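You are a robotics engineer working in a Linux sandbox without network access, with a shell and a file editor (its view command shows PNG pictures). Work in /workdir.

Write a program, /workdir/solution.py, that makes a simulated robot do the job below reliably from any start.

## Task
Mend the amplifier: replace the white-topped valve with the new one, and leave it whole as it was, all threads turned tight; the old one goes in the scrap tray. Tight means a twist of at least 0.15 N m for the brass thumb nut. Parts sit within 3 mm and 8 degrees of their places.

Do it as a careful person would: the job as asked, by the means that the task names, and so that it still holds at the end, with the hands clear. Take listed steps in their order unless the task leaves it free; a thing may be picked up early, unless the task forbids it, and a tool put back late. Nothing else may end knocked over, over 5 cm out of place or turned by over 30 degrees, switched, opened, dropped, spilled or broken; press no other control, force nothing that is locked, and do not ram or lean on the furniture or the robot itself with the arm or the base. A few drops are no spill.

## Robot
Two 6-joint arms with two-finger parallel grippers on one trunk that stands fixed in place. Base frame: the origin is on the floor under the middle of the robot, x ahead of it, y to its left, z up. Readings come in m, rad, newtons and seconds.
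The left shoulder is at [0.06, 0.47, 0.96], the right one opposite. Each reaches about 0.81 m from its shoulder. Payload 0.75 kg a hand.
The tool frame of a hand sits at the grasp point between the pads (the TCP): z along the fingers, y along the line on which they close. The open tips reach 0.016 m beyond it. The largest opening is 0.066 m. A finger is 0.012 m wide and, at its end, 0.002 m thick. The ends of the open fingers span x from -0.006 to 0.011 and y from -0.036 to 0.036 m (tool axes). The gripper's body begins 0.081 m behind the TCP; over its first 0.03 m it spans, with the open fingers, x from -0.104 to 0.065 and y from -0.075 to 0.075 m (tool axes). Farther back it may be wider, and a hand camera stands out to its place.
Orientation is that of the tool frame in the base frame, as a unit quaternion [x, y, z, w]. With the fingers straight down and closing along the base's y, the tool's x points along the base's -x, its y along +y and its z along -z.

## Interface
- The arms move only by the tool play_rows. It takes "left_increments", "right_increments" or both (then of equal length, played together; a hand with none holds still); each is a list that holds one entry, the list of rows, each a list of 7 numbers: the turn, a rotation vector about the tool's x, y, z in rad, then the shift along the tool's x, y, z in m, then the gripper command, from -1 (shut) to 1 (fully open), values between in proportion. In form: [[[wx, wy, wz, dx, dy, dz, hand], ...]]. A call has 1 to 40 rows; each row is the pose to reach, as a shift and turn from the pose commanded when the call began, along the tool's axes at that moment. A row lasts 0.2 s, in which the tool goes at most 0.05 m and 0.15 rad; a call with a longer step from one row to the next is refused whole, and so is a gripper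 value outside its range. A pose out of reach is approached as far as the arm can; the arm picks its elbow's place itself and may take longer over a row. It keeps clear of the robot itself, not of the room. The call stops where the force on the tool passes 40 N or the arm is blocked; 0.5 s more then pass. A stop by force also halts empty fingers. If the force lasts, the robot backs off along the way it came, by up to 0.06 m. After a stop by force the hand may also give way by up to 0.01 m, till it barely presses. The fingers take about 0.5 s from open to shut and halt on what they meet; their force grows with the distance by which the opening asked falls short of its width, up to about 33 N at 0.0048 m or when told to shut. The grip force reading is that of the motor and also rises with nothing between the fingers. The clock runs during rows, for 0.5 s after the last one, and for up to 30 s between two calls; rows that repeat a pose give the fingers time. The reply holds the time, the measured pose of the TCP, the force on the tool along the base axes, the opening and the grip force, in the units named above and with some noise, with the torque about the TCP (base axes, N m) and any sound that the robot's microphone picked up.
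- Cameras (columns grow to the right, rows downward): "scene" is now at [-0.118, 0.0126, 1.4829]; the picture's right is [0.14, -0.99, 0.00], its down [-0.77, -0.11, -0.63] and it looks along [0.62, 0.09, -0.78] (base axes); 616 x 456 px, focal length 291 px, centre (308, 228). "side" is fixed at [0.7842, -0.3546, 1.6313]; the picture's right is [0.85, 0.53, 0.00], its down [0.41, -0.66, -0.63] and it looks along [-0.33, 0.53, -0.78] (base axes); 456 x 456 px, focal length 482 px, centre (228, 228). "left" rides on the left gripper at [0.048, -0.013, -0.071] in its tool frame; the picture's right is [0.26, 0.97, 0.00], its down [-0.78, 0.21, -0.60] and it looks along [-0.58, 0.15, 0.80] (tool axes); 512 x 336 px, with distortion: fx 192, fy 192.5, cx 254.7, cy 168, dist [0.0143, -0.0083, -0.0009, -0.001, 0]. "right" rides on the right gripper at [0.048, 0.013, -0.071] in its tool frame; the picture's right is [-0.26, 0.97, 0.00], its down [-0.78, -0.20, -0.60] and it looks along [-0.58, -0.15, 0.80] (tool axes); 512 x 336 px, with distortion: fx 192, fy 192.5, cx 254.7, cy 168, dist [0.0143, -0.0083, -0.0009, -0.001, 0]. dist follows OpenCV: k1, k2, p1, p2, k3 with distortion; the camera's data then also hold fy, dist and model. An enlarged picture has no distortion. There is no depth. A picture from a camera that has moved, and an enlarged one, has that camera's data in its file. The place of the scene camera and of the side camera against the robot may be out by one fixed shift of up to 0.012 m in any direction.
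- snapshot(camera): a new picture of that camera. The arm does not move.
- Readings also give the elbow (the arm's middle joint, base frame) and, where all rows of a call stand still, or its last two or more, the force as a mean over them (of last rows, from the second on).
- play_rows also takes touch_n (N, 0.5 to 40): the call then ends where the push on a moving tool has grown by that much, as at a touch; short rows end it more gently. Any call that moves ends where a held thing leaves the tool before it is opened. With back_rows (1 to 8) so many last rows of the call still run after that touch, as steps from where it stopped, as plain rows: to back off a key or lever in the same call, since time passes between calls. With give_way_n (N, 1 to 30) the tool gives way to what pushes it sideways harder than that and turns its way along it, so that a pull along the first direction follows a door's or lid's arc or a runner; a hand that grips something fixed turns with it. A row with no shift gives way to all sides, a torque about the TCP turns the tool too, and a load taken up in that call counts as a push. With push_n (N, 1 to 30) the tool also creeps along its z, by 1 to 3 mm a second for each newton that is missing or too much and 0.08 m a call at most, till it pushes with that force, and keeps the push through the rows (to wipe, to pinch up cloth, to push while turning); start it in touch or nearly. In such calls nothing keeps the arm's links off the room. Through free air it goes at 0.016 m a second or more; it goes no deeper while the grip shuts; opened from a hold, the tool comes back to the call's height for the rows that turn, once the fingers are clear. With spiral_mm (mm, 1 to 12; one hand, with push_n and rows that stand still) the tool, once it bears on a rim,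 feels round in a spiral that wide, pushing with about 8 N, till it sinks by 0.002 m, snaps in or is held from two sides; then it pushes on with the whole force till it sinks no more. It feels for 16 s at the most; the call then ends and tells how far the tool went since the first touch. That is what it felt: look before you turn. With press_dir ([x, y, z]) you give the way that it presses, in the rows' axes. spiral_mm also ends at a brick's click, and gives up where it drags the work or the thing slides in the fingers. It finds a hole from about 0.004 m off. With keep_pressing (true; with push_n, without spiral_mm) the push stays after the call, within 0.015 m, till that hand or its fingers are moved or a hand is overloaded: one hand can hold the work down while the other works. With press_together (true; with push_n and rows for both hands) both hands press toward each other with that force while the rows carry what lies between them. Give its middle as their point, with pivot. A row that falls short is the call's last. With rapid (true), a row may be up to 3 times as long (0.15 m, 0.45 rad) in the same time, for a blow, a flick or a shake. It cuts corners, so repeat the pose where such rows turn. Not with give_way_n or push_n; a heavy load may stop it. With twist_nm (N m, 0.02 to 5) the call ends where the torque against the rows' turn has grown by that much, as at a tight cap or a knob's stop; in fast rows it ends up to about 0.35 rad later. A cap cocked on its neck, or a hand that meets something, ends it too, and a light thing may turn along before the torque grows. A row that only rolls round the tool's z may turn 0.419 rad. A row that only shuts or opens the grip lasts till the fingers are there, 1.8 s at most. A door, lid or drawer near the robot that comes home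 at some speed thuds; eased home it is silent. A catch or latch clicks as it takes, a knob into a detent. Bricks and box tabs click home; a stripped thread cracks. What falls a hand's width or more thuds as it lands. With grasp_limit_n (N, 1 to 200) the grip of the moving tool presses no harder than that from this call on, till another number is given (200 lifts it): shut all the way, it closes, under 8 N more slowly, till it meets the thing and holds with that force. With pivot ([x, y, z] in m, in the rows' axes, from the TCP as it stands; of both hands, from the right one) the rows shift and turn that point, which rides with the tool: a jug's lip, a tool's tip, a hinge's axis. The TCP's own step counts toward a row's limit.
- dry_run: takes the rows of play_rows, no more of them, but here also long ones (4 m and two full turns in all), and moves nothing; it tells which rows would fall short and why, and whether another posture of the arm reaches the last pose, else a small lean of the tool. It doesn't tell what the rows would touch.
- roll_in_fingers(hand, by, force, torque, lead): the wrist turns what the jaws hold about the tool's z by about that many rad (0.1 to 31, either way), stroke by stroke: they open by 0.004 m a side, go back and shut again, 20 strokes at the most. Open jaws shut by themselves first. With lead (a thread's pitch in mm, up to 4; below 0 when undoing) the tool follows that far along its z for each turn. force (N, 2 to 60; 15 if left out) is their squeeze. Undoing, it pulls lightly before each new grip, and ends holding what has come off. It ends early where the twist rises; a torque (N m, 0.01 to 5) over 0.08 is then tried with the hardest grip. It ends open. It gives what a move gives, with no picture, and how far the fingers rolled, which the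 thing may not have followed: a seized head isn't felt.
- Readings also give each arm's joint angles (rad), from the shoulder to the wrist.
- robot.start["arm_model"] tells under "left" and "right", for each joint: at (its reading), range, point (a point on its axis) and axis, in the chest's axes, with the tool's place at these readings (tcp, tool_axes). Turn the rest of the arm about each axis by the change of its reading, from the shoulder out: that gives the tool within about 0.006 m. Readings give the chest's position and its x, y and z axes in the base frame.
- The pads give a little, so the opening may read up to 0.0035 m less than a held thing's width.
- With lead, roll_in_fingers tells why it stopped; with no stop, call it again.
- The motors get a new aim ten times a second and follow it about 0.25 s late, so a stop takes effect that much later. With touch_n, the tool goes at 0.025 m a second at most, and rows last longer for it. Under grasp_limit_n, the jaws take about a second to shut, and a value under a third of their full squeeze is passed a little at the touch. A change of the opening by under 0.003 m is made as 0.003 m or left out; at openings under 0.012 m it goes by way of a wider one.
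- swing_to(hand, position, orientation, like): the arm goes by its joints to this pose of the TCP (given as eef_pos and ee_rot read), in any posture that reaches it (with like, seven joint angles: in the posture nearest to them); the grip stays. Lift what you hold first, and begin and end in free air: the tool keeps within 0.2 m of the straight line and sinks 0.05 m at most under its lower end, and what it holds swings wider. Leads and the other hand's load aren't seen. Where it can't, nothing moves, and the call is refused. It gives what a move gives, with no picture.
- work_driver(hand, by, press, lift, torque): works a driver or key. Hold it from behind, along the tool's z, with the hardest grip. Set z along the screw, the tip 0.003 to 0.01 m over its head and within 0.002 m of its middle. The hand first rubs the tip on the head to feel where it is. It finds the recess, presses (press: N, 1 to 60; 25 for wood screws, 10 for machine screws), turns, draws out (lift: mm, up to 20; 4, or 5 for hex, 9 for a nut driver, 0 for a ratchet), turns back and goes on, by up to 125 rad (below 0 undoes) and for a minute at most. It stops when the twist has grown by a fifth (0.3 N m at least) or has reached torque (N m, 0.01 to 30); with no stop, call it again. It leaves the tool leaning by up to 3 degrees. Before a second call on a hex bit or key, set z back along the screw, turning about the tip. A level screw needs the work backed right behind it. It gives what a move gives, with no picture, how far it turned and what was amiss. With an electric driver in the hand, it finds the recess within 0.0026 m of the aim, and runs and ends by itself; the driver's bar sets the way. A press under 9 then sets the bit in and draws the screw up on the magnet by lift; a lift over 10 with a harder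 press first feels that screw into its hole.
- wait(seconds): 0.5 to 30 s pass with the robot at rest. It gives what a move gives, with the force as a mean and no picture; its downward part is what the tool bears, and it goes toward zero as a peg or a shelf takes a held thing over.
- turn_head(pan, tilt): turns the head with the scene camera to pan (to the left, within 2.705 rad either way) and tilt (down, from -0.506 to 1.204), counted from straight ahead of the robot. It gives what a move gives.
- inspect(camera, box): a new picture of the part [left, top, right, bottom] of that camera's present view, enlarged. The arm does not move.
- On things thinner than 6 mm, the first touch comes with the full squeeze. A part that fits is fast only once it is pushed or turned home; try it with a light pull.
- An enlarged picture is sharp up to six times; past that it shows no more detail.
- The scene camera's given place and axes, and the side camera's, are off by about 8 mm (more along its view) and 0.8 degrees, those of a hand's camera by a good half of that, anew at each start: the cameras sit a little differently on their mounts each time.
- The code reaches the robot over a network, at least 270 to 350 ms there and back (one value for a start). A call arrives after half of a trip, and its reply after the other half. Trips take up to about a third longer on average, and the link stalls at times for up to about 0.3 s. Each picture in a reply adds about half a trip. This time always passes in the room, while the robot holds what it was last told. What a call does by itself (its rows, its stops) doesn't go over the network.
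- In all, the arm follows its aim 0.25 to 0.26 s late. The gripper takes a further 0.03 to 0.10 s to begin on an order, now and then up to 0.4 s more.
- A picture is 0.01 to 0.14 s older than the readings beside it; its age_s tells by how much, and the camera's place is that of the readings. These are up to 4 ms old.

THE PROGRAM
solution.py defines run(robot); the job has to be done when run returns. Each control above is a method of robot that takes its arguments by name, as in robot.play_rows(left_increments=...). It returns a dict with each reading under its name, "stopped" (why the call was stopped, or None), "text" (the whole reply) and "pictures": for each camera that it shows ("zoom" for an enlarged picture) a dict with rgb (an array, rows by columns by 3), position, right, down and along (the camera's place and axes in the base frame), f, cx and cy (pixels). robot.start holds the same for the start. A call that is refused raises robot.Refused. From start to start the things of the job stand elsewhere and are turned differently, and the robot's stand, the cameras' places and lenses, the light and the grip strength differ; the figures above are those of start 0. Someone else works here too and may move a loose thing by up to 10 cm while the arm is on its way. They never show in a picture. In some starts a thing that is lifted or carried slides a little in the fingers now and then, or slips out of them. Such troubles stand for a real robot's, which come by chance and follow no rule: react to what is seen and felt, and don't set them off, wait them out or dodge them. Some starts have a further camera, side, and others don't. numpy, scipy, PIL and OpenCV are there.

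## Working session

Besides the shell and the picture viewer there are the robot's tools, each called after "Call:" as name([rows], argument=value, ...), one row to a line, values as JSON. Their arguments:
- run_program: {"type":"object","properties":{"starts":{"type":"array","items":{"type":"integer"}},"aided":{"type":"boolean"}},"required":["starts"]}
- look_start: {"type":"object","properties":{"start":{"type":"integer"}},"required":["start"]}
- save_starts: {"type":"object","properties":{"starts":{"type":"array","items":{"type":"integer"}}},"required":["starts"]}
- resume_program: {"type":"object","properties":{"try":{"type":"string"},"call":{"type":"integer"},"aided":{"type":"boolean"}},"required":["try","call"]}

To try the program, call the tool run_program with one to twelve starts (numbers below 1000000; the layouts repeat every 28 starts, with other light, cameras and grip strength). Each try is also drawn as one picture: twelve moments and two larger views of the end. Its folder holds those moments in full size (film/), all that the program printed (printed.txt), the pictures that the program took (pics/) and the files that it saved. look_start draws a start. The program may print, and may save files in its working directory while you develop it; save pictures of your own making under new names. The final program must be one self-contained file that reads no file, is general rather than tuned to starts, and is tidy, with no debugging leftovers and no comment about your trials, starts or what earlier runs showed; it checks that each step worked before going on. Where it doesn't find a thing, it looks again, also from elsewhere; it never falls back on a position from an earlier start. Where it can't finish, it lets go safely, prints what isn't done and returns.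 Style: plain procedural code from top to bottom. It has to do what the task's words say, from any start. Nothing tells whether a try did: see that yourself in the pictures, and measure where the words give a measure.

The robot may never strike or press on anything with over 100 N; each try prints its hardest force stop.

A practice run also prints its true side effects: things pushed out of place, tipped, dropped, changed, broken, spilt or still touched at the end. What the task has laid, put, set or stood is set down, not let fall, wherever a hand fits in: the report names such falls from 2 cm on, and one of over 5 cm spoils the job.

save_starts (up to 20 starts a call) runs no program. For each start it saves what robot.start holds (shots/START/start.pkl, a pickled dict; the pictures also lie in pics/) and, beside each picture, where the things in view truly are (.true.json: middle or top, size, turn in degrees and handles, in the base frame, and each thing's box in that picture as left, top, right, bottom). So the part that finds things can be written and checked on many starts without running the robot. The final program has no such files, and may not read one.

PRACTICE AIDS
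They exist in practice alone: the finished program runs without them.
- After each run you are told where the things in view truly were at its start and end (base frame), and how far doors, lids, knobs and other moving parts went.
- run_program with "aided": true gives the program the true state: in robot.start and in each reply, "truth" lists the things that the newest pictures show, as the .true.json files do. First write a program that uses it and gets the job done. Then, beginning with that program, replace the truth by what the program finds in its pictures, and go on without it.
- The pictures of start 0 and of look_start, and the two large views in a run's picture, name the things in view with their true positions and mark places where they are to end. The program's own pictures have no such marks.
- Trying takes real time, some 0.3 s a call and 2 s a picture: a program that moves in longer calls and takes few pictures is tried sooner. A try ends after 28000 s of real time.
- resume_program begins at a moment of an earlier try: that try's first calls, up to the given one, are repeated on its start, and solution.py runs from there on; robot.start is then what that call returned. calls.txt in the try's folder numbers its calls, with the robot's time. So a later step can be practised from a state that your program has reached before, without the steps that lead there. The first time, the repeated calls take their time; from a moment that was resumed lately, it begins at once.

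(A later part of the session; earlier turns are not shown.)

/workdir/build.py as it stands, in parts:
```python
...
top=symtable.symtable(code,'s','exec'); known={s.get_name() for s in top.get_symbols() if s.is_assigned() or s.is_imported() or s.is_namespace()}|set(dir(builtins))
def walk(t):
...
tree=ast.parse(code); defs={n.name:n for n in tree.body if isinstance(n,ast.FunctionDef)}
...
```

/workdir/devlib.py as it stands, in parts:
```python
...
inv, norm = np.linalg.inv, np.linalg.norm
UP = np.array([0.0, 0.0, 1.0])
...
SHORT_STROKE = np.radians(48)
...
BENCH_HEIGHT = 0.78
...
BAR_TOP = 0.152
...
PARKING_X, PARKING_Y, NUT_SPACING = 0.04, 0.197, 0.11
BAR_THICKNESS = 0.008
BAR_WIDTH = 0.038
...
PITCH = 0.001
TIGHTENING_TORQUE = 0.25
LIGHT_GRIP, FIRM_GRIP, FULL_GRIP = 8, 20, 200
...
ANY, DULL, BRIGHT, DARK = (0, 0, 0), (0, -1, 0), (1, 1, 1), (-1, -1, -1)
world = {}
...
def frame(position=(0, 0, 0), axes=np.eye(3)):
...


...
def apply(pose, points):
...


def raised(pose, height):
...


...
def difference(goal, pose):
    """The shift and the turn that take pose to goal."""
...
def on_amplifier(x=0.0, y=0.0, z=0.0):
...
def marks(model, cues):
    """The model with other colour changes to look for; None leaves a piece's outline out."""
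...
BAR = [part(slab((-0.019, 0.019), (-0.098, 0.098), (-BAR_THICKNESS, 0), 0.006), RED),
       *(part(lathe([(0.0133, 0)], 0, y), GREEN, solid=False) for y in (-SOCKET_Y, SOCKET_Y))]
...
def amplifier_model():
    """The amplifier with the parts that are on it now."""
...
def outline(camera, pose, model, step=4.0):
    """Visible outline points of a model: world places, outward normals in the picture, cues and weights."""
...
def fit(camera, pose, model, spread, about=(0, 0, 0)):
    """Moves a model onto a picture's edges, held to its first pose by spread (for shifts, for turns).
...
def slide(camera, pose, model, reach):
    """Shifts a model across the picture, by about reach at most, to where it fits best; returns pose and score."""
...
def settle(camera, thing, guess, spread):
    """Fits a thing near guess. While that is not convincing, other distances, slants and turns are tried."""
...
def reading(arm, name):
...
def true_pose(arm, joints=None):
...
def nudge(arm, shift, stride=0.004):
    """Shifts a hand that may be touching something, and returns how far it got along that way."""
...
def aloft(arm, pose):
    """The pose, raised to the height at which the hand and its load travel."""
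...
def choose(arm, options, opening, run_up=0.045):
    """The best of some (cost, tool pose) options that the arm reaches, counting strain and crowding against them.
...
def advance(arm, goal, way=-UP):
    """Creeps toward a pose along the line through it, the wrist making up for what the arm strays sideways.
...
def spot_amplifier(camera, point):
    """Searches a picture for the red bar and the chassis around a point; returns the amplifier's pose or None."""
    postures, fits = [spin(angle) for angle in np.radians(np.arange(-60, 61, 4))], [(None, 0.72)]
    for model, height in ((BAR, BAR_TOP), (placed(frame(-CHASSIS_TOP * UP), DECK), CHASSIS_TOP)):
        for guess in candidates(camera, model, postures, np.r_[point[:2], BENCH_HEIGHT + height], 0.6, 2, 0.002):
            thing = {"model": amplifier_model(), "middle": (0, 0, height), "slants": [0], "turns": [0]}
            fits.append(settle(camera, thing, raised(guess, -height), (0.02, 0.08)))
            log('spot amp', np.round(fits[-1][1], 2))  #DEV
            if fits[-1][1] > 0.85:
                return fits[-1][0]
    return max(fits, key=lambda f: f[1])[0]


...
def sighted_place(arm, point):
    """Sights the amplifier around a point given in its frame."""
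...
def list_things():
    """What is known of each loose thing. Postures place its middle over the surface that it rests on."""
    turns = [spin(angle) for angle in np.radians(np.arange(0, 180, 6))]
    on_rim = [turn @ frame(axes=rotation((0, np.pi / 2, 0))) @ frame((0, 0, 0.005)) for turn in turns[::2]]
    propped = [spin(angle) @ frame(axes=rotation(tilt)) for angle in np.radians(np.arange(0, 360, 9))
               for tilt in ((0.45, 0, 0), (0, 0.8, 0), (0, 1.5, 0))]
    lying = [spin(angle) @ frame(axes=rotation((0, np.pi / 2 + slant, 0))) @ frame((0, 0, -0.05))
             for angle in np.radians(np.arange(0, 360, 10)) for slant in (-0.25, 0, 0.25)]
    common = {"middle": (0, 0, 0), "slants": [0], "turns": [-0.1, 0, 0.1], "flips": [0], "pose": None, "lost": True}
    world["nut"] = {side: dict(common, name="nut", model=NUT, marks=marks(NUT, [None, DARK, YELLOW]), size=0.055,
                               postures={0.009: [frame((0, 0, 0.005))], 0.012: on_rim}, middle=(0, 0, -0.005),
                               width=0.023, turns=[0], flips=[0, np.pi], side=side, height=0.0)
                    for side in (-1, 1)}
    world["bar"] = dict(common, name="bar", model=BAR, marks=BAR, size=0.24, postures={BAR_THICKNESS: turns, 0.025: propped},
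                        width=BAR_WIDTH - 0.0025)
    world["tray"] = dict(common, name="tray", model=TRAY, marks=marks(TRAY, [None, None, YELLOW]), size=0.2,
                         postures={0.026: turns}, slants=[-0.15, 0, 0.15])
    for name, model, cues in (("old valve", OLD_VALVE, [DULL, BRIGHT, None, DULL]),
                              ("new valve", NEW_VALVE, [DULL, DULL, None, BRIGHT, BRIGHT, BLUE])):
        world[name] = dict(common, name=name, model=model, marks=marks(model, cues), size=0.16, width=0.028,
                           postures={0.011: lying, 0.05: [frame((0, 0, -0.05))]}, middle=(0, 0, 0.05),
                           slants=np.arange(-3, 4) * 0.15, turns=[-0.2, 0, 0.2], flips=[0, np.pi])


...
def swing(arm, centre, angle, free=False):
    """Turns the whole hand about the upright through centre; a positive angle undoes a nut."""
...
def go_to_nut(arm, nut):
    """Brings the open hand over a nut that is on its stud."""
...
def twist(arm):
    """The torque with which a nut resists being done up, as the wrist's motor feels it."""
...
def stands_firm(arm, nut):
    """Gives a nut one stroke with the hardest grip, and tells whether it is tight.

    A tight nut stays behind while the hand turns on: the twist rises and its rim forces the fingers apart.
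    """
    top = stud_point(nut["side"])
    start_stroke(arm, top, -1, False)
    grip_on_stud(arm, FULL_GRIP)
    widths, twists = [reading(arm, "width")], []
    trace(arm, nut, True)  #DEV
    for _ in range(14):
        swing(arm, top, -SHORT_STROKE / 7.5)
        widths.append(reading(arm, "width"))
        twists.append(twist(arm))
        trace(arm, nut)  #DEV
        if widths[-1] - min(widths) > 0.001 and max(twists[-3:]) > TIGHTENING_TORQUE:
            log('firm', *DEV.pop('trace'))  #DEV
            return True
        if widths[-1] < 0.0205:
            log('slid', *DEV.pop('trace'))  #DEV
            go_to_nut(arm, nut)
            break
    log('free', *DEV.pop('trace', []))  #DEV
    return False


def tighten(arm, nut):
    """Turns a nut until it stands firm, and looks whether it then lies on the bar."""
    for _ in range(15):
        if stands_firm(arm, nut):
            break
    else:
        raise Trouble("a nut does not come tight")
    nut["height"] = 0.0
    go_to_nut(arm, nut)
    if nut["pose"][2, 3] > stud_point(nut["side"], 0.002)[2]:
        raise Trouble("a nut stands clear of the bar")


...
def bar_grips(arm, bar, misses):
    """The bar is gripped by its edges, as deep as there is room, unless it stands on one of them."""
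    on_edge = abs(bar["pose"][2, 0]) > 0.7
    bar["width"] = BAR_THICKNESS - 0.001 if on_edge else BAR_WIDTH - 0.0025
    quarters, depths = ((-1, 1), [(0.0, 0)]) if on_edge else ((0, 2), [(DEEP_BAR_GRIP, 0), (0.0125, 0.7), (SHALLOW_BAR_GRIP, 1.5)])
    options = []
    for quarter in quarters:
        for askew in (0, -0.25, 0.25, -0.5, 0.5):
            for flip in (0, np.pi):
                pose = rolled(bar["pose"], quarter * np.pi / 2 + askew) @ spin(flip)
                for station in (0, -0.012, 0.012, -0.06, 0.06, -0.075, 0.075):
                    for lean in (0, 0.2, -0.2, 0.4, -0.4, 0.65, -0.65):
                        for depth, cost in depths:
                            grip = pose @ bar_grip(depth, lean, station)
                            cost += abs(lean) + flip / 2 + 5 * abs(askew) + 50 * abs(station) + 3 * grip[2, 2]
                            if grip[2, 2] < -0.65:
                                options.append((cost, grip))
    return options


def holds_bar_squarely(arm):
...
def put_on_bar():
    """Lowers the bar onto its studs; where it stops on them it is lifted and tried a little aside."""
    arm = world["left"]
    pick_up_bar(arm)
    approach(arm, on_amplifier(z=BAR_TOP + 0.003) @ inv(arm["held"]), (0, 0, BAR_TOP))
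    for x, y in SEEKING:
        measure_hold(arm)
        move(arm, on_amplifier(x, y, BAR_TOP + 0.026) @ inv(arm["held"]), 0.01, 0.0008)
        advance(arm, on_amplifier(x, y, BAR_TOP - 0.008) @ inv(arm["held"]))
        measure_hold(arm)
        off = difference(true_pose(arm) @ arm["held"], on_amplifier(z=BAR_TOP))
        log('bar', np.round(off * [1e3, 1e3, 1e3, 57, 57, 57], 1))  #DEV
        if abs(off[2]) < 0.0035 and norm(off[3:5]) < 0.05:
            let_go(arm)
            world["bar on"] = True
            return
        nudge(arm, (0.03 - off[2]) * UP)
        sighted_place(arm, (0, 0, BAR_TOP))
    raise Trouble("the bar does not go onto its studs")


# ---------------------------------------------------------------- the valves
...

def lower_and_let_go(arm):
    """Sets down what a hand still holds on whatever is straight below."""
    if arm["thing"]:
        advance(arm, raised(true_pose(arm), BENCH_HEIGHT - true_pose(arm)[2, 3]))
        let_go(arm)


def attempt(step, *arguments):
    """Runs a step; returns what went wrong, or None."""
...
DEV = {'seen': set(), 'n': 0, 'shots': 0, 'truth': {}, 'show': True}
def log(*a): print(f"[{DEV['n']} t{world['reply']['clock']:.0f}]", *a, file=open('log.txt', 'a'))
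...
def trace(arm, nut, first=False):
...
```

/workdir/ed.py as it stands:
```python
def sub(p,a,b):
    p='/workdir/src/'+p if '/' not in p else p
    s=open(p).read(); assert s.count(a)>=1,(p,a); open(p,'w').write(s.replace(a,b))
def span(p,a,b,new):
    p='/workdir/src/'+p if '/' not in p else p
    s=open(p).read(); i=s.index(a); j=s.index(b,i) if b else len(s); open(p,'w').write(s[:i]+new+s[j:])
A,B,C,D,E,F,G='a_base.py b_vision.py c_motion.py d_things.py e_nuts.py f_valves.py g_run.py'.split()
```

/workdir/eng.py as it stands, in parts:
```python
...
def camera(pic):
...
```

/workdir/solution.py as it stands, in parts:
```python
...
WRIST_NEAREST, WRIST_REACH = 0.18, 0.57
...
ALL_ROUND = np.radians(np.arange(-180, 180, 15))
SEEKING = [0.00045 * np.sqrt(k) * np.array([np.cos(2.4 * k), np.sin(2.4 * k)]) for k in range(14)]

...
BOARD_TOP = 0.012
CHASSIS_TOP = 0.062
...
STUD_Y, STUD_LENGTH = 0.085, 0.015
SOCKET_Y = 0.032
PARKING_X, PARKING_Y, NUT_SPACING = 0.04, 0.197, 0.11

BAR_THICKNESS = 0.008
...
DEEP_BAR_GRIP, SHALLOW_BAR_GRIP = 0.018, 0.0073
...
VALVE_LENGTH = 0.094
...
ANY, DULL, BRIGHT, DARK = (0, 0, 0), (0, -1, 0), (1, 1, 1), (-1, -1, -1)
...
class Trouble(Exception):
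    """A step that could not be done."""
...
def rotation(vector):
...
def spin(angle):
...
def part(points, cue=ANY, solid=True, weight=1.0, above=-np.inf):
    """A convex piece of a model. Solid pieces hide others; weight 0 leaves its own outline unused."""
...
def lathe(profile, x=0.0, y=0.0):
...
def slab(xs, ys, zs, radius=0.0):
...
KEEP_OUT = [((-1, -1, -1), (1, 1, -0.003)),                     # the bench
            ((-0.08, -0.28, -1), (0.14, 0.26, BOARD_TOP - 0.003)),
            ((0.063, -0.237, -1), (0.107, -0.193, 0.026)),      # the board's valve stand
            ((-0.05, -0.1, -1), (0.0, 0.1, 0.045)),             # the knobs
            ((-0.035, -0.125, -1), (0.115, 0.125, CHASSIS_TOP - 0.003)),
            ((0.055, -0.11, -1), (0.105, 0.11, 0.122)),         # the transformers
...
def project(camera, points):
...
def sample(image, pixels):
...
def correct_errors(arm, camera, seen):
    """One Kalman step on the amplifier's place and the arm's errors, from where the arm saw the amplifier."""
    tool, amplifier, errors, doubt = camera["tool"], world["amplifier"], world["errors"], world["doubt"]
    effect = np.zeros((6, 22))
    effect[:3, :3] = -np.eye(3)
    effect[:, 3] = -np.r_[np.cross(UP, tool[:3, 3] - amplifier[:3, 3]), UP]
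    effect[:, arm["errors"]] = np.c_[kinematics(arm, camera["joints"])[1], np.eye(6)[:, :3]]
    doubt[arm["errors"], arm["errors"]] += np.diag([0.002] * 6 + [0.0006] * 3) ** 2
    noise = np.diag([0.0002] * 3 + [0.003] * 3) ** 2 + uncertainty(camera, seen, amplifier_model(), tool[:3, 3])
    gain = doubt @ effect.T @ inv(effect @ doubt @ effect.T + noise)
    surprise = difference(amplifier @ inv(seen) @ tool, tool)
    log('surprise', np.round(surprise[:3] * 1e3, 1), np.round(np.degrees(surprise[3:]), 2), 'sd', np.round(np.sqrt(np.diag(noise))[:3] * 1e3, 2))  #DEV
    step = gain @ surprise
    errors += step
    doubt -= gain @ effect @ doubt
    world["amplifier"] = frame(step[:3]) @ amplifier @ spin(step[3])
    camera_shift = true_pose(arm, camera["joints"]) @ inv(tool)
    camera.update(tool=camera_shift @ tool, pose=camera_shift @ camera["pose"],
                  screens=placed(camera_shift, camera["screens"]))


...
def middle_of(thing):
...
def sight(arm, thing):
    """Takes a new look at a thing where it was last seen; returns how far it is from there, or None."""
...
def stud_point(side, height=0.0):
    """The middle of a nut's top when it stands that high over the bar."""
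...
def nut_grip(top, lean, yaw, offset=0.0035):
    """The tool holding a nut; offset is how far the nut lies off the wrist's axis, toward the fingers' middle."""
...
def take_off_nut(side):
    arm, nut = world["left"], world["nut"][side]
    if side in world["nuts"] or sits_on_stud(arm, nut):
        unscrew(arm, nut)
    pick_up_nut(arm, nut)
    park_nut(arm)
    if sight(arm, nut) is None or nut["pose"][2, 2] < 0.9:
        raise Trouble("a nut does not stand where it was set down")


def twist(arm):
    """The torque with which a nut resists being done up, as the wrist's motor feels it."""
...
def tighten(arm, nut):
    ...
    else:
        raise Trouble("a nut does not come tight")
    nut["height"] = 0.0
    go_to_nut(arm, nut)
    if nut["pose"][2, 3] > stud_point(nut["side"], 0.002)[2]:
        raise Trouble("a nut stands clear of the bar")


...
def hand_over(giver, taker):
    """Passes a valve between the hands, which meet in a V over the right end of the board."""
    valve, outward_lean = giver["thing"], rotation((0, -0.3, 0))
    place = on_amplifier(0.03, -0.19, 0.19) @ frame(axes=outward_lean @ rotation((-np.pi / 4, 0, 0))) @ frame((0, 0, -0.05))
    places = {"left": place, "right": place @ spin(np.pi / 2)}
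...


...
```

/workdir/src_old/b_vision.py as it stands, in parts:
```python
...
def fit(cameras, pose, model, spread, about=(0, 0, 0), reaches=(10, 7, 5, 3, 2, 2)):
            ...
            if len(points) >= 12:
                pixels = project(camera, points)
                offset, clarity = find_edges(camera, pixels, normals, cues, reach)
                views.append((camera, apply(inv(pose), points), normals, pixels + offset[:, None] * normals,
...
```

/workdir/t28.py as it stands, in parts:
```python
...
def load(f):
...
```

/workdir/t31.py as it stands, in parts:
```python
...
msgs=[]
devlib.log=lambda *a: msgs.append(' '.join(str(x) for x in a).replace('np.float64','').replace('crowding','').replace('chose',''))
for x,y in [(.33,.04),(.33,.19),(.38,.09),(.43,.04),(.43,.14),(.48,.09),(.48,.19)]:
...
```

```bash
cd /workdir && python3 - <<'EOF'
from ed import *
sub(D, '''    world["bar"] = dict(common, name="bar", model=BAR, marks=BAR, size=0.24, postures={BAR_THICKNESS: turns, 0.025: propped},
                        width=BAR_WIDTH - 0.0025)''', '''    world["bar"] = dict(common, name="bar", model=[dict(BAR[0], weight=0.5)] + marks(BAR[1:], [ANY, ANY]), marks=BAR,
                        size=0.24, postures={BAR_THICKNESS: turns, 0.025: propped}, width=BAR_WIDTH - 0.0025)''')
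EOF
python3 build.py lib
cat > t36.py <<'EOF'
import pickle, glob, sys, time, numpy as np
import oldlib, devlib
from multiprocessing import Pool
for L in (oldlib, devlib):
    L.DEV['show'] = False; L.log = lambda *a: None; L.list_things()
def job(f):
    k = pickle.load(open(f, 'rb')); cam = dict(k['camera'], image=k['camera']['image'].astype(np.float32)); out = []
    for L in (oldlib, devlib):
        L.world['amplifier'] = k['amplifier']; L.world['valves'], L.world['nuts'], L.world['bar on'] = k['state']
        model, middle = L.amplifier_model(), L.apply(L.inv(k['amplifier']), cam['tool'][:3, 3])
        fits = [L.fit(cam, g, model, (0.001, 0.005), middle) for g in (k['amplifier'], L.slide(cam, k['amplifier'], model, 0.01)[0])]
        pose, q = max(fits, key=lambda f: f[1]); out.append((pose @ L.frame(middle), q, len(L.outline(cam, pose, model)[0])))
    return f, out[0][1], out[1][1], out[0][2], out[1][2], np.linalg.norm(devlib.difference(out[0][0], out[1][0])[:3]) * 1e3
files = [f for d in sys.argv[1:] for f in sorted(glob.glob(d + '/k*_amp.pkl'))]
R = Pool(2).map(job, files)
print(len(R), 'changed', sum(r[3] != r[4] for r in R))
for r in R:
    if abs(r[1] - r[2]) > 0.03 or r[5] > 0.3 or r[4] < 120: print(r[0][5:], '%.2f -> %.2f  n %d -> %d  shift %.2f' % r[1:])
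EOF
time python3 t36.py runs/055_start68 runs/055_start74 runs/051_start47 runs/051_start55 runs/051_start42 runs/051_start61
cat > t37.py <<'EOF'
import pickle, glob, sys, time, numpy as np
import devlib as L
from devlib import *
from multiprocessing import Pool
L.DEV['show'] = False; L.log = lambda *a: None; L.list_things()
def job(f):
    k = pickle.load(open(f, 'rb')); cam = dict(k['camera'], image=k['camera']['image'].astype(np.float32))
    n = int(f[-16:-12]); world['valves'] = {-1, 1}; world['nuts'] = {-1, 1} if n < 100 else set(); world['bar on'] = n < 100 or 'start33' in f
    pose = spot_amplifier(cam, np.array((0.42, 0.12, 0.88)) if k['amplifier'] is None else apply(k['amplifier'], (0.02, 0, 0.1)))
    if pose is None: return f, None
    p, q = fit(cam, pose, amplifier_model(), (0.001, 0.005))
    return f, round(q, 2), len(outline(cam, pose, amplifier_model())[0]), pose[:3, 3].round(3), np.round(np.degrees(np.arccos(pose[2, 2])), 1)
files = [f for d in sys.argv[1:] for f in sorted(glob.glob(d + '/k*_findamp.pkl'))]
for r in Pool(2).map(job, files): print(*r)
EOF
time python3 t37.py runs/055_start* runs/051_start4* runs/048_start33
```

```text
180 changed 18
055_start68/k0080_amp.pkl 0.89 -> 0.93  n 288 -> 374  shift 0.14
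055_start68/k0082_amp.pkl 0.86 -> 0.92  n 311 -> 479  shift 0.16
055_start68/k0450_amp.pkl 0.77 -> 0.77  n 44 -> 44  shift 0.00
055_start68/k0452_amp.pkl 0.86 -> 0.86  n 92 -> 92  shift 0.00
055_start68/k0472_amp.pkl 0.84 -> 0.84  n 88 -> 88  shift 0.00
055_start68/k0489_amp.pkl 0.94 -> 0.94  n 80 -> 80  shift 0.00
055_start68/k0508_amp.pkl 0.90 -> 0.90  n 33 -> 33  shift 0.00
055_start68/k0524_amp.pkl 0.00 -> 0.00  n 0 -> 0  shift 0.00
055_start68/k0525_amp.pkl 0.00 -> 0.00  n 0 -> 0  shift 0.00
055_start74/k0084_amp.pkl 0.87 -> 0.93  n 263 -> 364  shift 0.27
055_start74/k0086_amp.pkl 0.86 -> 0.89  n 293 -> 440  shift 0.04
055_start74/k0472_amp.pkl 0.84 -> 0.84  n 71 -> 71  shift 0.00
055_start74/k0474_amp.pkl 0.82 -> 0.82  n 85 -> 85  shift 0.00
055_start74/k0751_amp.pkl 0.80 -> 0.84  n 251 -> 336  shift 0.45
055_start74/k0753_amp.pkl 0.74 -> 0.84  n 288 -> 429  shift 0.38
055_start74/k0889_amp.pkl 0.82 -> 0.85  n 254 -> 341  shift 0.38
055_start74/k0891_amp.pkl 0.75 -> 0.84  n 287 -> 430  shift 0.24
055_start74/k0907_amp.pkl 0.80 -> 0.86  n 268 -> 371  shift 0.44
055_start74/k0909_amp.pkl 0.83 -> 0.89  n 281 -> 413  shift 0.23
055_start74/k0940_amp.pkl 0.82 -> 0.87  n 249 -> 338  shift 0.28
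055_start74/k0942_amp.pkl 0.78 -> 0.85  n 293 -> 440  shift 0.49
055_start74/k0965_amp.pkl 0.81 -> 0.85  n 250 -> 336  shift 0.40
055_start74/k0967_amp.pkl 0.83 -> 0.87  n 292 -> 440  shift 0.25
051_start47/k0394_amp.pkl 0.79 -> 0.79  n 27 -> 27  shift 0.00
051_start47/k0396_amp.pkl 0.78 -> 0.78  n 63 -> 63  shift 0.00
051_start55/k0321_amp.pkl 0.81 -> 0.83  n 115 -> 164  shift 0.31
051_start55/k0353_amp.pkl 0.00 -> 0.00  n 13 -> 13  shift 0.00
051_start55/k0354_amp.pkl 0.92 -> 0.92  n 26 -> 26  shift 0.00
051_start55/k0356_amp.pkl 0.93 -> 0.93  n 46 -> 46  shift 0.00
051_start55/k0372_amp.pkl 0.94 -> 0.94  n 34 -> 34  shift 0.00
051_start42/k0086_amp.pkl 0.92 -> 0.94  n 355 -> 488  shift 0.34
051_start42/k1001_amp.pkl 0.86 -> 0.92  n 353 -> 478  shift 0.34
051_start61/k0357_amp.pkl 0.89 -> 0.89  n 28 -> 28  shift 0.00
051_start61/k0359_amp.pkl 0.83 -> 0.83  n 83 -> 83  shift 0.00
runs/055_start42/k0010_findamp.pkl 0.96 281 [0.431 0.088 0.779] 0.2
runs/055_start42/k0013_findamp.pkl 0.94 343 [0.447 0.074 0.774] 5.0
runs/055_start66/k0008_findamp.pkl 0.95 286 [0.49  0.14  0.784] 1.6
runs/055_start66/k0011_findamp.pkl 0.95 342 [0.485 0.14  0.78 ] 2.5
runs/055_start68/k0008_findamp.pkl 0.98 293 [0.441 0.088 0.78 ] 1.2
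runs/055_start68/k0011_findamp.pkl 0.95 380 [0.417 0.094 0.781] 1.3
runs/055_start68/k0528_findamp.pkl None
runs/055_start68/k0530_findamp.pkl None
runs/055_start68/k0532_findamp.pkl None
runs/055_start68/k0534_findamp.pkl 0.76 81 [0.575 0.395 0.848] 3.1
runs/055_start74/k0011_findamp.pkl 0.93 340 [0.38  0.064 0.772] 3.2
runs/055_start74/k0014_findamp.pkl 0.98 376 [0.363 0.051 0.784] 3.3
runs/051_start41/k0008_findamp.pkl 0.99 389 [0.367 0.118 0.782] 3.9
runs/051_start41/k0011_findamp.pkl 0.94 356 [0.38  0.124 0.77 ] 2.4
runs/051_start42/k0010_findamp.pkl 0.97 279 [0.431 0.088 0.779] 0.2
runs/051_start42/k0013_findamp.pkl 0.92 343 [0.447 0.074 0.774] 4.9
runs/051_start45/k0010_findamp.pkl 0.92 322 [0.414 0.12  0.779] 4.1
runs/051_start45/k0013_findamp.pkl 0.95 360 [0.424 0.141 0.78 ] 1.0
runs/051_start47/k0008_findamp.pkl 0.97 294 [0.491 0.181 0.784] 2.1
runs/051_start47/k0011_findamp.pkl 0.92 318 [0.478 0.186 0.775] 1.3
runs/051_start48/k0008_findamp.pkl 0.95 325 [0.322 0.084 0.781] 1.5
runs/051_start48/k0011_findamp.pkl 0.95 341 [0.317 0.092 0.78 ] 2.4
runs/048_start33/k0008_findamp.pkl 0.98 364 [0.341 0.088 0.777] 2.2
runs/048_start33/k0011_findamp.pkl 0.97 360 [0.308 0.108 0.787] 4.9
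runs/048_start33/k0195_findamp.pkl None
real	1m15.634s
user	2m24.384s
sys	0m2.386s

real	0m25.743s
user	0m44.461s
sys	0m1.100s
```

```bash
cd /workdir && python3 - <<'EOF'
import pickle, glob, numpy as np
from itertools import groupby
for d in glob.glob('runs/054_start*'):
    rows = pickle.load(open(d + '/rows.pkl', 'rb'))
    for tag, g in groupby(rows, key=lambda r: r['tag']):
        if 't' not in tag or tag == 'left': continue
        g = list(g); w = np.array([r['w'] for r in g]); t = np.array([r['tw'] for r in g])
        rise = w - np.minimum.accumulate(w); ok = np.minimum.accumulate(w) > 0.0205
        print(d[-2:], tag, ' '.join('%d:%.1f/%.2f' % (k, rise[k] * 1e3, t[k]) for k in range(len(w)) if rise[k] > 0.00065 and ok[k]))
EOF
```

```text
51 At0 
51 At1 
51 At2 
51 At3 7:1.2/0.36 8:1.6/0.25 9:1.9/0.16 10:1.9/0.05 11:1.6/-0.10 12:0.8/-0.24
51 At4 7:1.2/0.34 8:1.6/0.29 9:1.2/0.10
51 At5 8:1.2/0.25 9:1.6/0.26 10:1.9/0.18 11:1.9/0.12 12:1.2/-0.08
51 At6 2:0.8/0.35 3:1.2/0.27 4:1.5/0.14 5:1.5/0.10 6:0.8/-0.09 10:1.2/0.27 11:1.2/0.23
51 Bt0 
51 Bt1 
51 Bt2 13:0.8/0.40
51 Bt3 7:0.8/0.27 8:1.5/0.18 9:1.5/0.02 10:1.5/-0.03 11:1.2/-0.06
51 Bt4 2:0.7/0.20 3:0.7/0.06 7:0.8/0.29 8:1.2/0.21 9:1.5/0.14 10:1.5/0.01 11:1.2/-0.06
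51 Bt5 1:0.8/0.32 2:1.1/0.25 3:1.1/0.14 4:0.8/0.03 8:0.8/0.32 9:1.2/0.23
51 Bt6 1:0.8/0.33 2:1.1/0.28 3:1.1/0.16 4:0.8/-0.04 8:0.8/0.24 9:1.2/0.27
42 At0 
42 At1 
42 At2 
42 At3 
42 At4 2:0.8/0.25 3:0.8/0.10 8:1.2/0.34 9:1.4/0.24 10:0.9/-0.02
42 At5 1:0.7/0.35 2:1.0/0.18 3:1.2/0.13 4:0.7/-0.04 8:0.7/0.20
42 At6 1:0.7/0.34 2:1.0/0.21 3:1.0/0.10 4:0.7/-0.04 7:0.7/0.35 8:1.2/0.37 9:1.4/0.13 10:1.2/-0.01
42 Bt0 
42 Bt1 
42 Bt2 8:1.0/0.25 9:1.5/0.19 10:1.7/0.11 11:1.7/-0.03 12:1.0/-0.13
42 Bt3 2:0.7/0.28 3:1.2/0.18 4:1.0/0.04 9:1.2/0.27 10:1.4/0.20 11:0.7/-0.02
42 Bt4 2:1.2/0.30 3:1.7/0.20 4:1.7/0.10 5:1.5/-0.08 9:0.7/0.25 10:1.2/0.09
42 Bt5 1:0.7/0.44 2:1.2/0.29 3:1.7/0.24 4:1.9/0.15 5:1.9/0.05 6:1.2/-0.16 9:0.7/0.23 10:1.4/0.23 11:1.4/0.07
42 Bt6 2:0.7/0.39 3:1.2/0.26 4:1.7/0.14 5:1.7/0.05 6:1.2/-0.04 10:1.2/0.25 11:1.7/0.18 12:1.5/0.02
```

```bash
cd /workdir && python3 - <<'EOF'
from ed import *
span(E, '    widths, twists = [reading(arm, "width")], []', 'def tighten(arm, nut):', '''    narrowest = reading(arm, "width")
    trace(arm, nut, True)  #DEV
    for _ in range(14):
        swing(arm, top, -SHORT_STROKE / 7.5)
        trace(arm, nut)  #DEV
        narrowest = min(narrowest, reading(arm, "width"))
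        if narrowest < 0.0205:
            log('slid', *DEV.pop('trace'))  #DEV
            go_to_nut(arm, nut)
            break
        if reading(arm, "width") > narrowest + 0.00095 and twist(arm) > TIGHTENING_TORQUE:
            log('firm', *DEV.pop('trace'))  #DEV
            return True
    log('free', *DEV.pop('trace', []))  #DEV
    return False


''')
sub(A, 'TIGHTENING_TORQUE = 0.25', 'TIGHTENING_TORQUE = 0.2')
sub(E, 'cost += abs(lean) + flip / 2 + 5 * abs(askew)', 'cost += 4 * abs(lean) + flip / 2 + 5 * abs(askew)')
sub(E, '''        nudge(arm, (0.03 - off[2]) * UP)
        sighted_place(arm, (0, 0, BAR_TOP))
''', '''        nudge(arm, (0.03 - off[2]) * UP)
        if not holds_bar_squarely(arm):
            break
        sighted_place(arm, (0, 0, BAR_TOP))
''')
sub(C, '''            fits.append(settle(camera, thing, raised(guess, -height), (0.02, 0.08)))
            log('spot amp', np.round(fits[-1][1], 2))  #DEV
            if fits[-1][1] > 0.85:
                return fits[-1][0]
''', '''            pose, quality = settle(camera, thing, raised(guess, -height), (0.02, 0.08))
            log('spot amp', np.round(quality, 2), pose[:3, 3], len(outline(camera, pose, thing["model"])[0]))  #DEV
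            if abs(pose[2, 3] - BENCH_HEIGHT) < 0.035 and len(outline(camera, pose, thing["model"])[0]) > 120:
                if quality > 0.85:
                    return pose
                fits.append((pose, quality))
''')
sub(G, '''def lower_and_let_go(arm):
    """Sets down what a hand still holds on whatever is straight below."""
    if arm["thing"]:
        advance(''', '''def lower_and_let_go(arm):
    """Sets down what a hand still holds on its own end of the board, just as it is held."""
    if arm["thing"]:
        pose = true_pose(arm)
        pose[:2, 3] = on_amplifier(0.0, PARKING_Y * np.sign(arm["shoulder"][1]))[:2, 3]
        attempt(travel, arm, aloft(arm, pose))
    if arm["thing"]:
        advance(''')
EOF
python3 build.py lib; grep -n "def spot_amplifier" -A16 src/c_motion.py
cat > t38.py <<'EOF'
import pickle, glob, sys, numpy as np
import devlib as L
from devlib import *
L.log = lambda *a: print('  ', *a)
for d in sorted(glob.glob('runs/05[15]_start*') + glob.glob('runs/048_start*')):
    try: w, n = pickle.load(open(d + '/cp_fit_the_new_valve.pkl', 'rb'))
    except Exception: continue
    world.update(w); world['mishaps'] = 0
    arm, bar = world['left'], world['bar']
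    print(d[5:], np.round((inv(world['amplifier']) @ bar['pose'])[:3, 3], 3), end='')
    choose(arm, bar_grips(arm, bar, 0), bar['width'] + 0.018)
EOF
python3 t38.py | sed 's/np.float64//g'
```

```text
462:def spot_amplifier(camera, point):
463-    """Searches a picture for the red bar and the chassis around a point; returns the amplifier's pose or None."""
464-    postures, fits = [spin(angle) for angle in np.radians(np.arange(-60, 61, 4))], [(None, 0.72)]
465-    for model, height in ((BAR, BAR_TOP), (placed(frame(-CHASSIS_TOP * UP), DECK), CHASSIS_TOP)):
466-        for guess in candidates(camera, model, postures, np.r_[point[:2], BENCH_HEIGHT + height], 0.6, 2, 0.002):
467-            thing = {"model": amplifier_model(), "middle": (0, 0, height), "slants": [0], "turns": [0]}
468-            pose, quality = settle(camera, thing, raised(guess, -height), (0.02, 0.08))
469-            log('spot amp', np.round(quality, 2), pose[:3, 3], len(outline(camera, pose, thing["model"])[0]))  #DEV
470-            if abs(pose[2, 3] - BENCH_HEIGHT) < 0.035 and len(outline(camera, pose, thing["model"])[0]) > 120:
471-                if quality > 0.85:
472-                    return pose
473-                fits.append((pose, quality))
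474-    return max(fits, key=lambda f: f[1])[0]
475-
476-
477-def find_amplifier(arm):
478-    """Looks for the amplifier from one place after another, beginning where it was last seen."""
048_start33 [0.018 0.173 0.036]Traceback (most recent call last):
  File "/workdir/t38.py", line 11, in <module>
    choose(arm, bar_grips(arm, bar, 0), bar['width'] + 0.018)
    ~~~~~~^^^^^^^^^^^^^^^^^^^^^^^^^^^^^^^^^^^^^^^^^^^^^^^^^^^
  File "/workdir/devlib.py", line 752, in choose
    cost += 0.4 * world["mishaps"] * world["chance"].random()
                                     ~~~~~^^^^^^^^^^
KeyError: 'chance'
```

```bash
cd /workdir && sed -i "s/world\['mishaps'\] = 0/world['mishaps'] = 0; world['chance'] = np.random.default_rng(0)/" t38.py && python3 t38.py | sed 's/np.float64//g'
```

```text
048_start33 [0.018 0.173 0.036]   chose 2.01 lean 27.0 yaw -0.0 crowding {4: (2.7), 9: (2.4)}
048_start37 [0.045 0.196 0.034]   chose -1.82 lean 0.0 yaw -1.0 crowding {5: (3.6), 8: (1.3)}
048_start40 [0.041 0.195 0.035]   chose -2.04 lean 1.0 yaw 1.0 crowding {5: (3.7)}
048_start56 [0.042 0.196 0.033]   chose -2.14 lean 1.0 yaw 0.0 crowding {5: (3.2), 8: (0.4)}
048_start57 [0.043 0.196 0.033]   chose -2.33 lean 1.0 yaw 1.0 crowding {5: (2.1), 8: (1.2)}
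048_start64 [0.042 0.196 0.035]   chose -2.39 lean 1.0 yaw 0.0 crowding {5: (2.3), 8: (0.6)}
051_start41 [0.042 0.195 0.032]   chose -1.69 lean 0.0 yaw 1.0 crowding {5: (3.4), 8: (2.1)}
051_start42 [0.043 0.196 0.035]   chose -2.32 lean 1.0 yaw 1.0 crowding {5: (2.9)}
051_start45 [0.041 0.197 0.035]   chose -2.38 lean 0.0 yaw 1.0 crowding {5: (2.6), 8: (0.1)}
051_start47 [0.043 0.196 0.034]   chose -2.21 lean 0.0 yaw 0.0 crowding {5: (2.9), 8: (0.6)}
051_start48 [0.041 0.195 0.034]   chose -1.81 lean 1.0 yaw -1.0 crowding {5: (4.1), 8: (0.4)}
051_start51 [0.044 0.195 0.033]   chose -1.85 lean 0.0 yaw 1.0 crowding {5: (3.3), 8: (1.6)}
051_start52 [0.042 0.195 0.034]   chose -1.85 lean 0.0 yaw -0.0 crowding {5: (3.6), 8: (1.3)}
051_start55 [0.041 0.196 0.034]   chose -2.14 lean 0.0 yaw -0.0 crowding {5: (3.4), 8: (0.0)}
051_start61 [0.043 0.195 0.034]   chose -1.6 lean 1.0 yaw -1.0 crowding {5: (4.8)}
055_start42 [0.043 0.197 0.035]   chose -2.36 lean 0.0 yaw -0.0 crowding {5: (2.7)}
055_start66 [0.043 0.197 0.033]   chose -2.28 lean 0.0 yaw 0.0 crowding {5: (2.4), 8: (1.1)}
055_start68 [0.041 0.195 0.035]   chose -1.94 lean 0.0 yaw 1.0 crowding {5: (3.9)}
055_start74 [0.043 0.194 0.033]   chose -0.98 lean 1.0 yaw -2.0 crowding {5: (5.9), 8: (0.6)}
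```

```bash
cd /workdir && python3 build.py final && python3 - <<'EOF'
import ast, re, collections
code = open('/workdir/solution.py').read(); tree = ast.parse(code)
uses = collections.Counter(n.id for n in ast.walk(tree) if isinstance(n, ast.Name) and isinstance(n.ctx, ast.Load))
for n in tree.body:
    names = [n.name] if isinstance(n, (ast.FunctionDef, ast.ClassDef)) else [m.id for t in getattr(n, 'targets', []) for m in ast.walk(t) if isinstance(m, ast.Name)]
    for name in names:
        if not uses[name]: print('unused', name)
# unused locals / parameters
for f in [n for n in tree.body if isinstance(n, ast.FunctionDef)]:
    loads = {n.id for n in ast.walk(f) if isinstance(n, ast.Name) and isinstance(n.ctx, ast.Load)}
    stores = {n.id for n in ast.walk(f) if isinstance(n, ast.Name) and isinstance(n.ctx, ast.Store)} | {a.arg for a in f.args.args}
    if stores - loads - {'_'}: print(f.name, stores - loads - {'_'})
print(len(code.splitlines()), 'lines; longest', sorted(len(l) for l in code.splitlines())[-8:], 'over 120:', sum(len(l) > 120 for l in code.splitlines()))
print([l for l in code.splitlines() if re.search(r'\b(log|DEV|keep\(|show\(|checkpoint|truth|trace|open\()', l)])
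EOF
awk 'length>124{print FILENAME":"FNR": "length}' solution.py; grep -n "#" solution.py
```

```text
unused run
correct_errors {'errors'}
nut_grips {'misses'}
bar_grips {'misses', 'arm'}
1893 lines; longest [124, 124, 124, 124, 125, 126, 130, 131] over 120: 17
[]
solution.py:239: 126
solution.py:710: 130
solution.py:1455: 131
solution.py:1699: 125
34:# Heights over the bench top, and places along the bar, in the amplifier's frame (x back, y along the bar).
57:# Colour changes from the outside to the inside of an outline.
68:# ---------------------------------------------------------------- geometry
142:# ---------------------------------------------------------------- shape models
205:# The origins of nut, bar and tray lie in the middle of their tops, a valve's at the end of its spigot.
238:# Heights on which a loose thing may lie, each with the corners of its extent, in the amplifier's frame.
241:# Boxes that the hands keep out of, as lowest and highest corners in the amplifier's frame.
242:KEEP_OUT = [((-1, -1, -1), (1, 1, -0.003)),                     # the bench
244:            ((0.063, -0.237, -1), (0.107, -0.193, 0.026)),      # the board's valve stand
245:            ((-0.05, -0.1, -1), (0.0, 0.1, 0.045)),             # the knobs
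247:            ((0.055, -0.11, -1), (0.105, 0.11, 0.122)),         # the transformers
248:            ((-0.005, -0.09, -1), (0.005, -0.08, 0.16)),        # the posts
250:            ((0.15, -0.17, -1), (1, 1, 0.1)),                   # whatever stands behind the board
251:            ((-0.06, 0.288, -1), (1, 1, 0.27))]                 # or to its left
269:# ---------------------------------------------------------------- fitting models to pictures
467:# ---------------------------------------------------------------- the arms
834:# ---------------------------------------------------------------- looking with the hands
959:# ---------------------------------------------------------------- finding loose things
1092:# ---------------------------------------------------------------- picking up and setting down
1178:# ---------------------------------------------------------------- the thumb nuts
1438:# ---------------------------------------------------------------- the retainer bar
1565:# ---------------------------------------------------------------- the valves
1803:# ---------------------------------------------------------------- the job
```

```bash
cd /workdir && for f in src/*.py; do awk -v f=$f 'length>120 && !/#DEV$/{print f":"FNR": "$0}' $f; done
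```

```text
src/a_base.py:197:     """Points over the fingers' outsides, their rail, the block and camera beside it and the wrist, in the tool's frame."""
src/a_base.py:202:     return np.vstack([fingers, rail, block, lathe([(0.018, -0.06)], 0.048)[::4], lathe([(0.06, -0.16), (0.06, -0.2)])[::3]])
src/a_base.py:220: NEW_VALVE = VALVE_ENDS + [*(part(lathe([(0.01226, z - 0.0005), (0.01226, z + 0.0005)]), BRIGHT) for z in (0.0341, 0.0659)),
src/a_base.py:231:             *(part(slab((0.065, 0.095), ys, [0.1214]), solid=False, weight=0.5) for ys in ((-0.1, -0.04), (0.04, 0.11))),
src/a_base.py:239: LEVELS = [(BOARD_TOP, (-1, -1), (1, 1)), (CHASSIS_TOP, (-0.04, -0.13), (0.12, 0.13)), (BAR_TOP, (-0.04, -0.11), (0.11, 0.11))]
src/b_vision.py:132:     inside, outside = (sample(image, (project(camera, points) + way * step * normals)[:, None] + shifts) for way in (-1, 1))
src/c_motion.py:247:     boxes = KEEP_OUT + [((-0.015, y - 0.015, -1), (0.015, y + 0.015, 0.15)) for y in np.multiply(list(world["valves"]), SOCKET_Y)]
src/c_motion.py:479:     points = [(x, y, BENCH_HEIGHT + 0.1) for x, y in ((0.42, 0.12), (0.5, 0.16), (0.34, 0.05), (0.45, 0.28), (0.42, -0.04))]
src/e_nuts.py:21:         if norm(apply(nut_grip(top, lean, yaw + stroke_end), (0, 0, -0.2)) - arm["shoulder"]) <= WRIST_REACH + allowance:
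src/e_nuts.py:108:     if sight(arm, nut) is None or nut["pose"][2, 2] < 0.9 or norm((middle_of(nut) - stud_point(nut["side"]))[:2]) > 0.005:
src/e_nuts.py:159:     """Picks up a nut, and sets it down for a new grip until it is right side up in a hand that leans as its stud needs."""
src/e_nuts.py:276:     """The tool across the bar, in the bar's frame, with the camera toward its y and the tips that deep below its top."""
src/e_nuts.py:290:     quarters, depths = ((-1, 1), [(0.0, 0)]) if on_edge else ((0, 2), [(DEEP_BAR_GRIP, 0), (0.0125, 0.7), (SHALLOW_BAR_GRIP, 1.5)])
src/f_valves.py:46:     return frame(point) @ spin(yaw) @ frame(axes=rotation((0, np.pi / 2 + slant, 0))) @ spin(about) @ frame((0, 0, -0.047))
src/f_valves.py:66:     place = on_amplifier(0.03, -0.19, 0.19) @ frame(axes=outward_lean @ rotation((-np.pi / 4, 0, 0))) @ frame((0, 0, -0.05))
src/f_valves.py:140:                    for yaw in (0, np.pi) for slant in (0, -0.08, 0.08, -0.16, 0.16) for about in np.arange(-0.3, 0.31, 0.05)]
src/f_valves.py:222:     """Gets the new valve into the left hand: from the bench by way of the right hand, or where it stands in the socket."""
```

```bash
cd /workdir && cp solution.py before_tidy.py && python3 - <<'EOF'
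from ed import *
sub(A, '"""Points over the fingers\' outsides, their rail, the block and camera beside it and the wrist, in the tool\'s frame."""', '"""Points over the fingers, their rail, the block and camera beside it and the wrist, in the tool\'s frame."""')
sub(A, '''    return np.vstack([fingers, rail, block, lathe([(0.018, -0.06)], 0.048)[::4], lathe([(0.06, -0.16), (0.06, -0.2)])[::3]])''',
'''    camera, wrist = lathe([(0.018, -0.06)], 0.048)[::4], lathe([(0.06, -0.16), (0.06, -0.2)])[::3]
    return np.vstack([fingers, rail, block, camera, wrist])''')
sub(A, '''(0.01226, z + 0.0005)]), BRIGHT) for z in (0.0341, 0.0659)),''', '''(0.01226, z + 0.0005)]), BRIGHT)
                            for z in (0.0341, 0.0659)),''')
sub(A, '''solid=False, weight=0.5) for ys in ((-0.1, -0.04), (0.04, 0.11))),
            *(part(slab((0.055, 0.105), ys, (CHASSIS_TOP, 0.12)), weight=0) for ys in ((-0.1, -0.04), (0.04, 0.11)))]''',
'''solid=False, weight=0.5) for ys in TRANSFORMERS),
            *(part(slab((0.055, 0.105), ys, (CHASSIS_TOP, 0.12)), weight=0) for ys in TRANSFORMERS)]''')
sub(A, '''SOCKET_Y = 0.032
''', '''SOCKET_Y = 0.032
TRANSFORMERS = ((-0.1, -0.04), (0.04, 0.11))
''')
sub(A, '''LEVELS = [(BOARD_TOP, (-1, -1), (1, 1)), (CHASSIS_TOP, (-0.04, -0.13), (0.12, 0.13)), (BAR_TOP, (-0.04, -0.11), (0.11, 0.11))]''',
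'''LEVELS = [(BOARD_TOP, (-1, -1), (1, 1)),
          (CHASSIS_TOP, (-0.04, -0.13), (0.12, 0.13)),
          (BAR_TOP, (-0.04, -0.11), (0.11, 0.11))]''')
sub(B, '''    inside, outside = (sample(image, (project(camera, points) + way * step * normals)[:, None] + shifts) for way in (-1, 1))''',
'''    pixels = project(camera, points)
    inside, outside = (sample(image, (pixels + way * step * normals)[:, None] + shifts) for way in (-1, 1))''')
sub(C, '''    boxes = KEEP_OUT + [((-0.015, y - 0.015, -1), (0.015, y + 0.015, 0.15)) for y in np.multiply(list(world["valves"]), SOCKET_Y)]''',
'''    boxes = KEEP_OUT + [((-0.015, side * SOCKET_Y - 0.015, -1), (0.015, side * SOCKET_Y + 0.015, 0.15))
                        for side in world["valves"]]''')
sub(C, '''    points = [(x, y, BENCH_HEIGHT + 0.1) for x, y in ((0.42, 0.12), (0.5, 0.16), (0.34, 0.05), (0.45, 0.28), (0.42, -0.04))]''',
'''    points = [(x, y, BENCH_HEIGHT + 0.1) for x, y in LOOKOUTS]''')
sub(A, '''SEEKING = [''', '''LOOKOUTS = ((0.42, 0.12), (0.5, 0.16), (0.34, 0.05), (0.45, 0.28), (0.42, -0.04))
SEEKING = [''')
sub(C, '''    tool, amplifier, errors, doubt = camera["tool"], world["amplifier"], world["errors"], world["doubt"]''', '''    tool, amplifier, doubt = camera["tool"], world["amplifier"], world["doubt"]''')
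sub(C, '''    errors += step
''', '''    world["errors"] += step
''')
sub(E, '''        if norm(apply(nut_grip(top, lean, yaw + stroke_end), (0, 0, -0.2)) - arm["shoulder"]) <= WRIST_REACH + allowance:''',
'''        wrist = apply(nut_grip(top, lean, yaw + stroke_end), (0, 0, -0.2))
        if norm(wrist - arm["shoulder"]) <= WRIST_REACH + allowance:''')
sub(E, '''    if sight(arm, nut) is None or nut["pose"][2, 2] < 0.9 or norm((middle_of(nut) - stud_point(nut["side"]))[:2]) > 0.005:
        return False
''', '''    if sight(arm, nut) is None or nut["pose"][2, 2] < 0.9:
        return False
    if norm((middle_of(nut) - stud_point(nut["side"]))[:2]) > 0.005:
        return False
''')
sub(E, '"""Picks up a nut, and sets it down for a new grip until it is right side up in a hand that leans as its stud needs."""', '"""Picks up a nut, and regrips it until it is right side up in a hand that leans as its stud needs."""')
sub(E, '"""The tool across the bar, in the bar\'s frame, with the camera toward its y and the tips that deep below its top."""', '"""The tool across the bar, in the bar\'s frame: the camera toward its y, the tips that deep below its top."""')
sub(E, '''    quarters, depths = ((-1, 1), [(0.0, 0)]) if on_edge else ((0, 2), [(DEEP_BAR_GRIP, 0), (0.0125, 0.7), (SHALLOW_BAR_GRIP, 1.5)])''',
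'''    quarters = (-1, 1) if on_edge else (0, 2)
    depths = [(0.0, 0)] if on_edge else [(DEEP_BAR_GRIP, 0), (0.0125, 0.7), (SHALLOW_BAR_GRIP, 1.5)]''')
sub(F, '''    return frame(point) @ spin(yaw) @ frame(axes=rotation((0, np.pi / 2 + slant, 0))) @ spin(about) @ frame((0, 0, -0.047))''',
'''    tipped = frame(axes=rotation((0, np.pi / 2 + slant, 0)))
    return frame(point) @ spin(yaw) @ tipped @ spin(about) @ frame((0, 0, -VALVE_LENGTH / 2))''')
sub(F, '''    valve, outward_lean = giver["thing"], rotation((0, -0.3, 0))
    place = on_amplifier(0.03, -0.19, 0.19) @ frame(axes=outward_lean @ rotation((-np.pi / 4, 0, 0))) @ frame((0, 0, -0.05))''',
'''    valve, leaning = giver["thing"], rotation((0, -0.3, 0)) @ rotation((-np.pi / 4, 0, 0))
    place = on_amplifier(0.03, -0.19, 0.19) @ frame(axes=leaning) @ frame((0, 0, -0.05))''')
sub(F, '''for slant in (0, -0.08, 0.08, -0.16, 0.16) for about in np.arange(-0.3, 0.31, 0.05)]''', '''for slant in (0, -0.08, 0.08, -0.16, 0.16)
                   for about in np.arange(-0.3, 0.31, 0.05)]''')
sub(F, '"""Gets the new valve into the left hand: from the bench by way of the right hand, or where it stands in the socket."""', '"""Gets the new valve into the left hand: from the bench by way of the right hand, or out of the socket."""')
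EOF
python3 build.py final && diff before_tidy.py solution.py | grep -c '^>' && awk 'length>120' solution.py | wc -l && python3 -c "import solution" && python3 build.py lib && python3 t38.py | sed 's/np.float64//g' | head -3 && python3 t37.py runs/055_start68
```

```text
35
0
048_start33 [0.018 0.173 0.036]   chose 2.01 lean 27.0 yaw -0.0 crowding {4: (2.7), 9: (2.4)}
048_start37 [0.045 0.196 0.034]   chose -1.82 lean 0.0 yaw -1.0 crowding {5: (3.6), 8: (1.3)}
048_start40 [0.041 0.195 0.035]   chose -2.04 lean 1.0 yaw 1.0 crowding {5: (3.7)}
runs/055_start68/k0008_findamp.pkl 0.98 293 [0.441 0.088 0.78 ] 1.2
runs/055_start68/k0011_findamp.pkl 0.95 380 [0.417 0.094 0.781] 1.3
runs/055_start68/k0528_findamp.pkl None
runs/055_start68/k0530_findamp.pkl None
runs/055_start68/k0532_findamp.pkl None
runs/055_start68/k0534_findamp.pkl None
```

```bash
cd /workdir && python3 - <<'EOF'
from ed import *
sub(E, '''        raise Trouble("a nut does not come tight")
    nut["height"] = 0.0
''', '''        raise Trouble("a nut does not come tight")
    print(f"The {'left' if nut['side'] > 0 else 'right'} nut stands firm against {twist(arm):.2f} N m.")
    nut["height"] = 0.0
''')
EOF
python3 build.py final && cp -r src src_056 && cp solution.py final_056.py && grep -n "def stands_firm" -A58 solution.py && md5sum solution.py
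```

```text
1397:def stands_firm(arm, nut):
1398-    """Gives a nut one stroke with the hardest grip, and tells whether it is tight.
1399-
1400-    A tight nut stays behind while the hand turns on: the twist rises and its rim forces the fingers apart.
1401-    """
1402-    top = stud_point(nut["side"])
1403-    start_stroke(arm, top, -1, False)
1404-    grip_on_stud(arm, FULL_GRIP)
1405-    narrowest = reading(arm, "width")
1406-    for _ in range(14):
1407-        swing(arm, top, -SHORT_STROKE / 7.5)
1408-        narrowest = min(narrowest, reading(arm, "width"))
1409-        if narrowest < 0.0205:
1410-            go_to_nut(arm, nut)
1411-            break
1412-        if reading(arm, "width") > narrowest + 0.00095 and twist(arm) > TIGHTENING_TORQUE:
1413-            return True
1414-    return False
1415-
1416-
1417-def tighten(arm, nut):
1418-    """Turns a nut until it stands firm, and looks whether it then lies on the bar."""
1419-    for _ in range(15):
1420-        if stands_firm(arm, nut):
1421-            break
1422-    else:
1423-        raise Trouble("a nut does not come tight")
1424-    print(f"The {'left' if nut['side'] > 0 else 'right'} nut stands firm against {twist(arm):.2f} N m.")
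1425-    nut["height"] = 0.0
1426-    go_to_nut(arm, nut)
1427-    if nut["pose"][2, 3] > stud_point(nut["side"], 0.002)[2]:
1428-        raise Trouble("a nut stands clear of the bar")
1429-
1430-
1431-def put_on_nut(side):
1432-    """Takes a nut from wherever it is to being tight on its stud."""
1433-    arm, nut = world["left"], world["nut"][side]
1434-    if side in world["nuts"]:
1435-        go_to_nut(arm, nut)
1436-    elif sits_on_stud(arm, nut):
1437-        go_to_nut(arm, nut)
1438-        nut["height"] -= stroke(arm, nut, -1, LIGHT_GRIP)
1439-        comes_along(arm, nut)
1440-    if side not in world["nuts"]:
1441-        pick_up_nut(arm, nut)
1442-        start_thread(arm, nut)
1443-    step = 0.0
1444-    while nut["height"] > step + 0.0001:
1445-        step = stroke(arm, nut, -1, LIGHT_GRIP)
1446-        nut["height"] -= step
1447-    tighten(arm, nut)
1448-
1449-
1450-# ---------------------------------------------------------------- the retainer bar
1451-
1452-def bar_grip(depth=DEEP_BAR_GRIP, lean=0.0, station=0.0):
1453-    """The tool across the bar, in the bar's frame: the camera toward its y, the tips that deep below its top."""
1454-    axes = rotation(UP * -np.pi / 2) @ rotation((0, -lean, 0)) @ DOWN
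1455-    return frame((0, station, -depth) - axes @ (0.0035, 0, FINGER_TIP), axes)
6bf784e6bfe16265d1ca0e5138ca2c2a  solution.py
```

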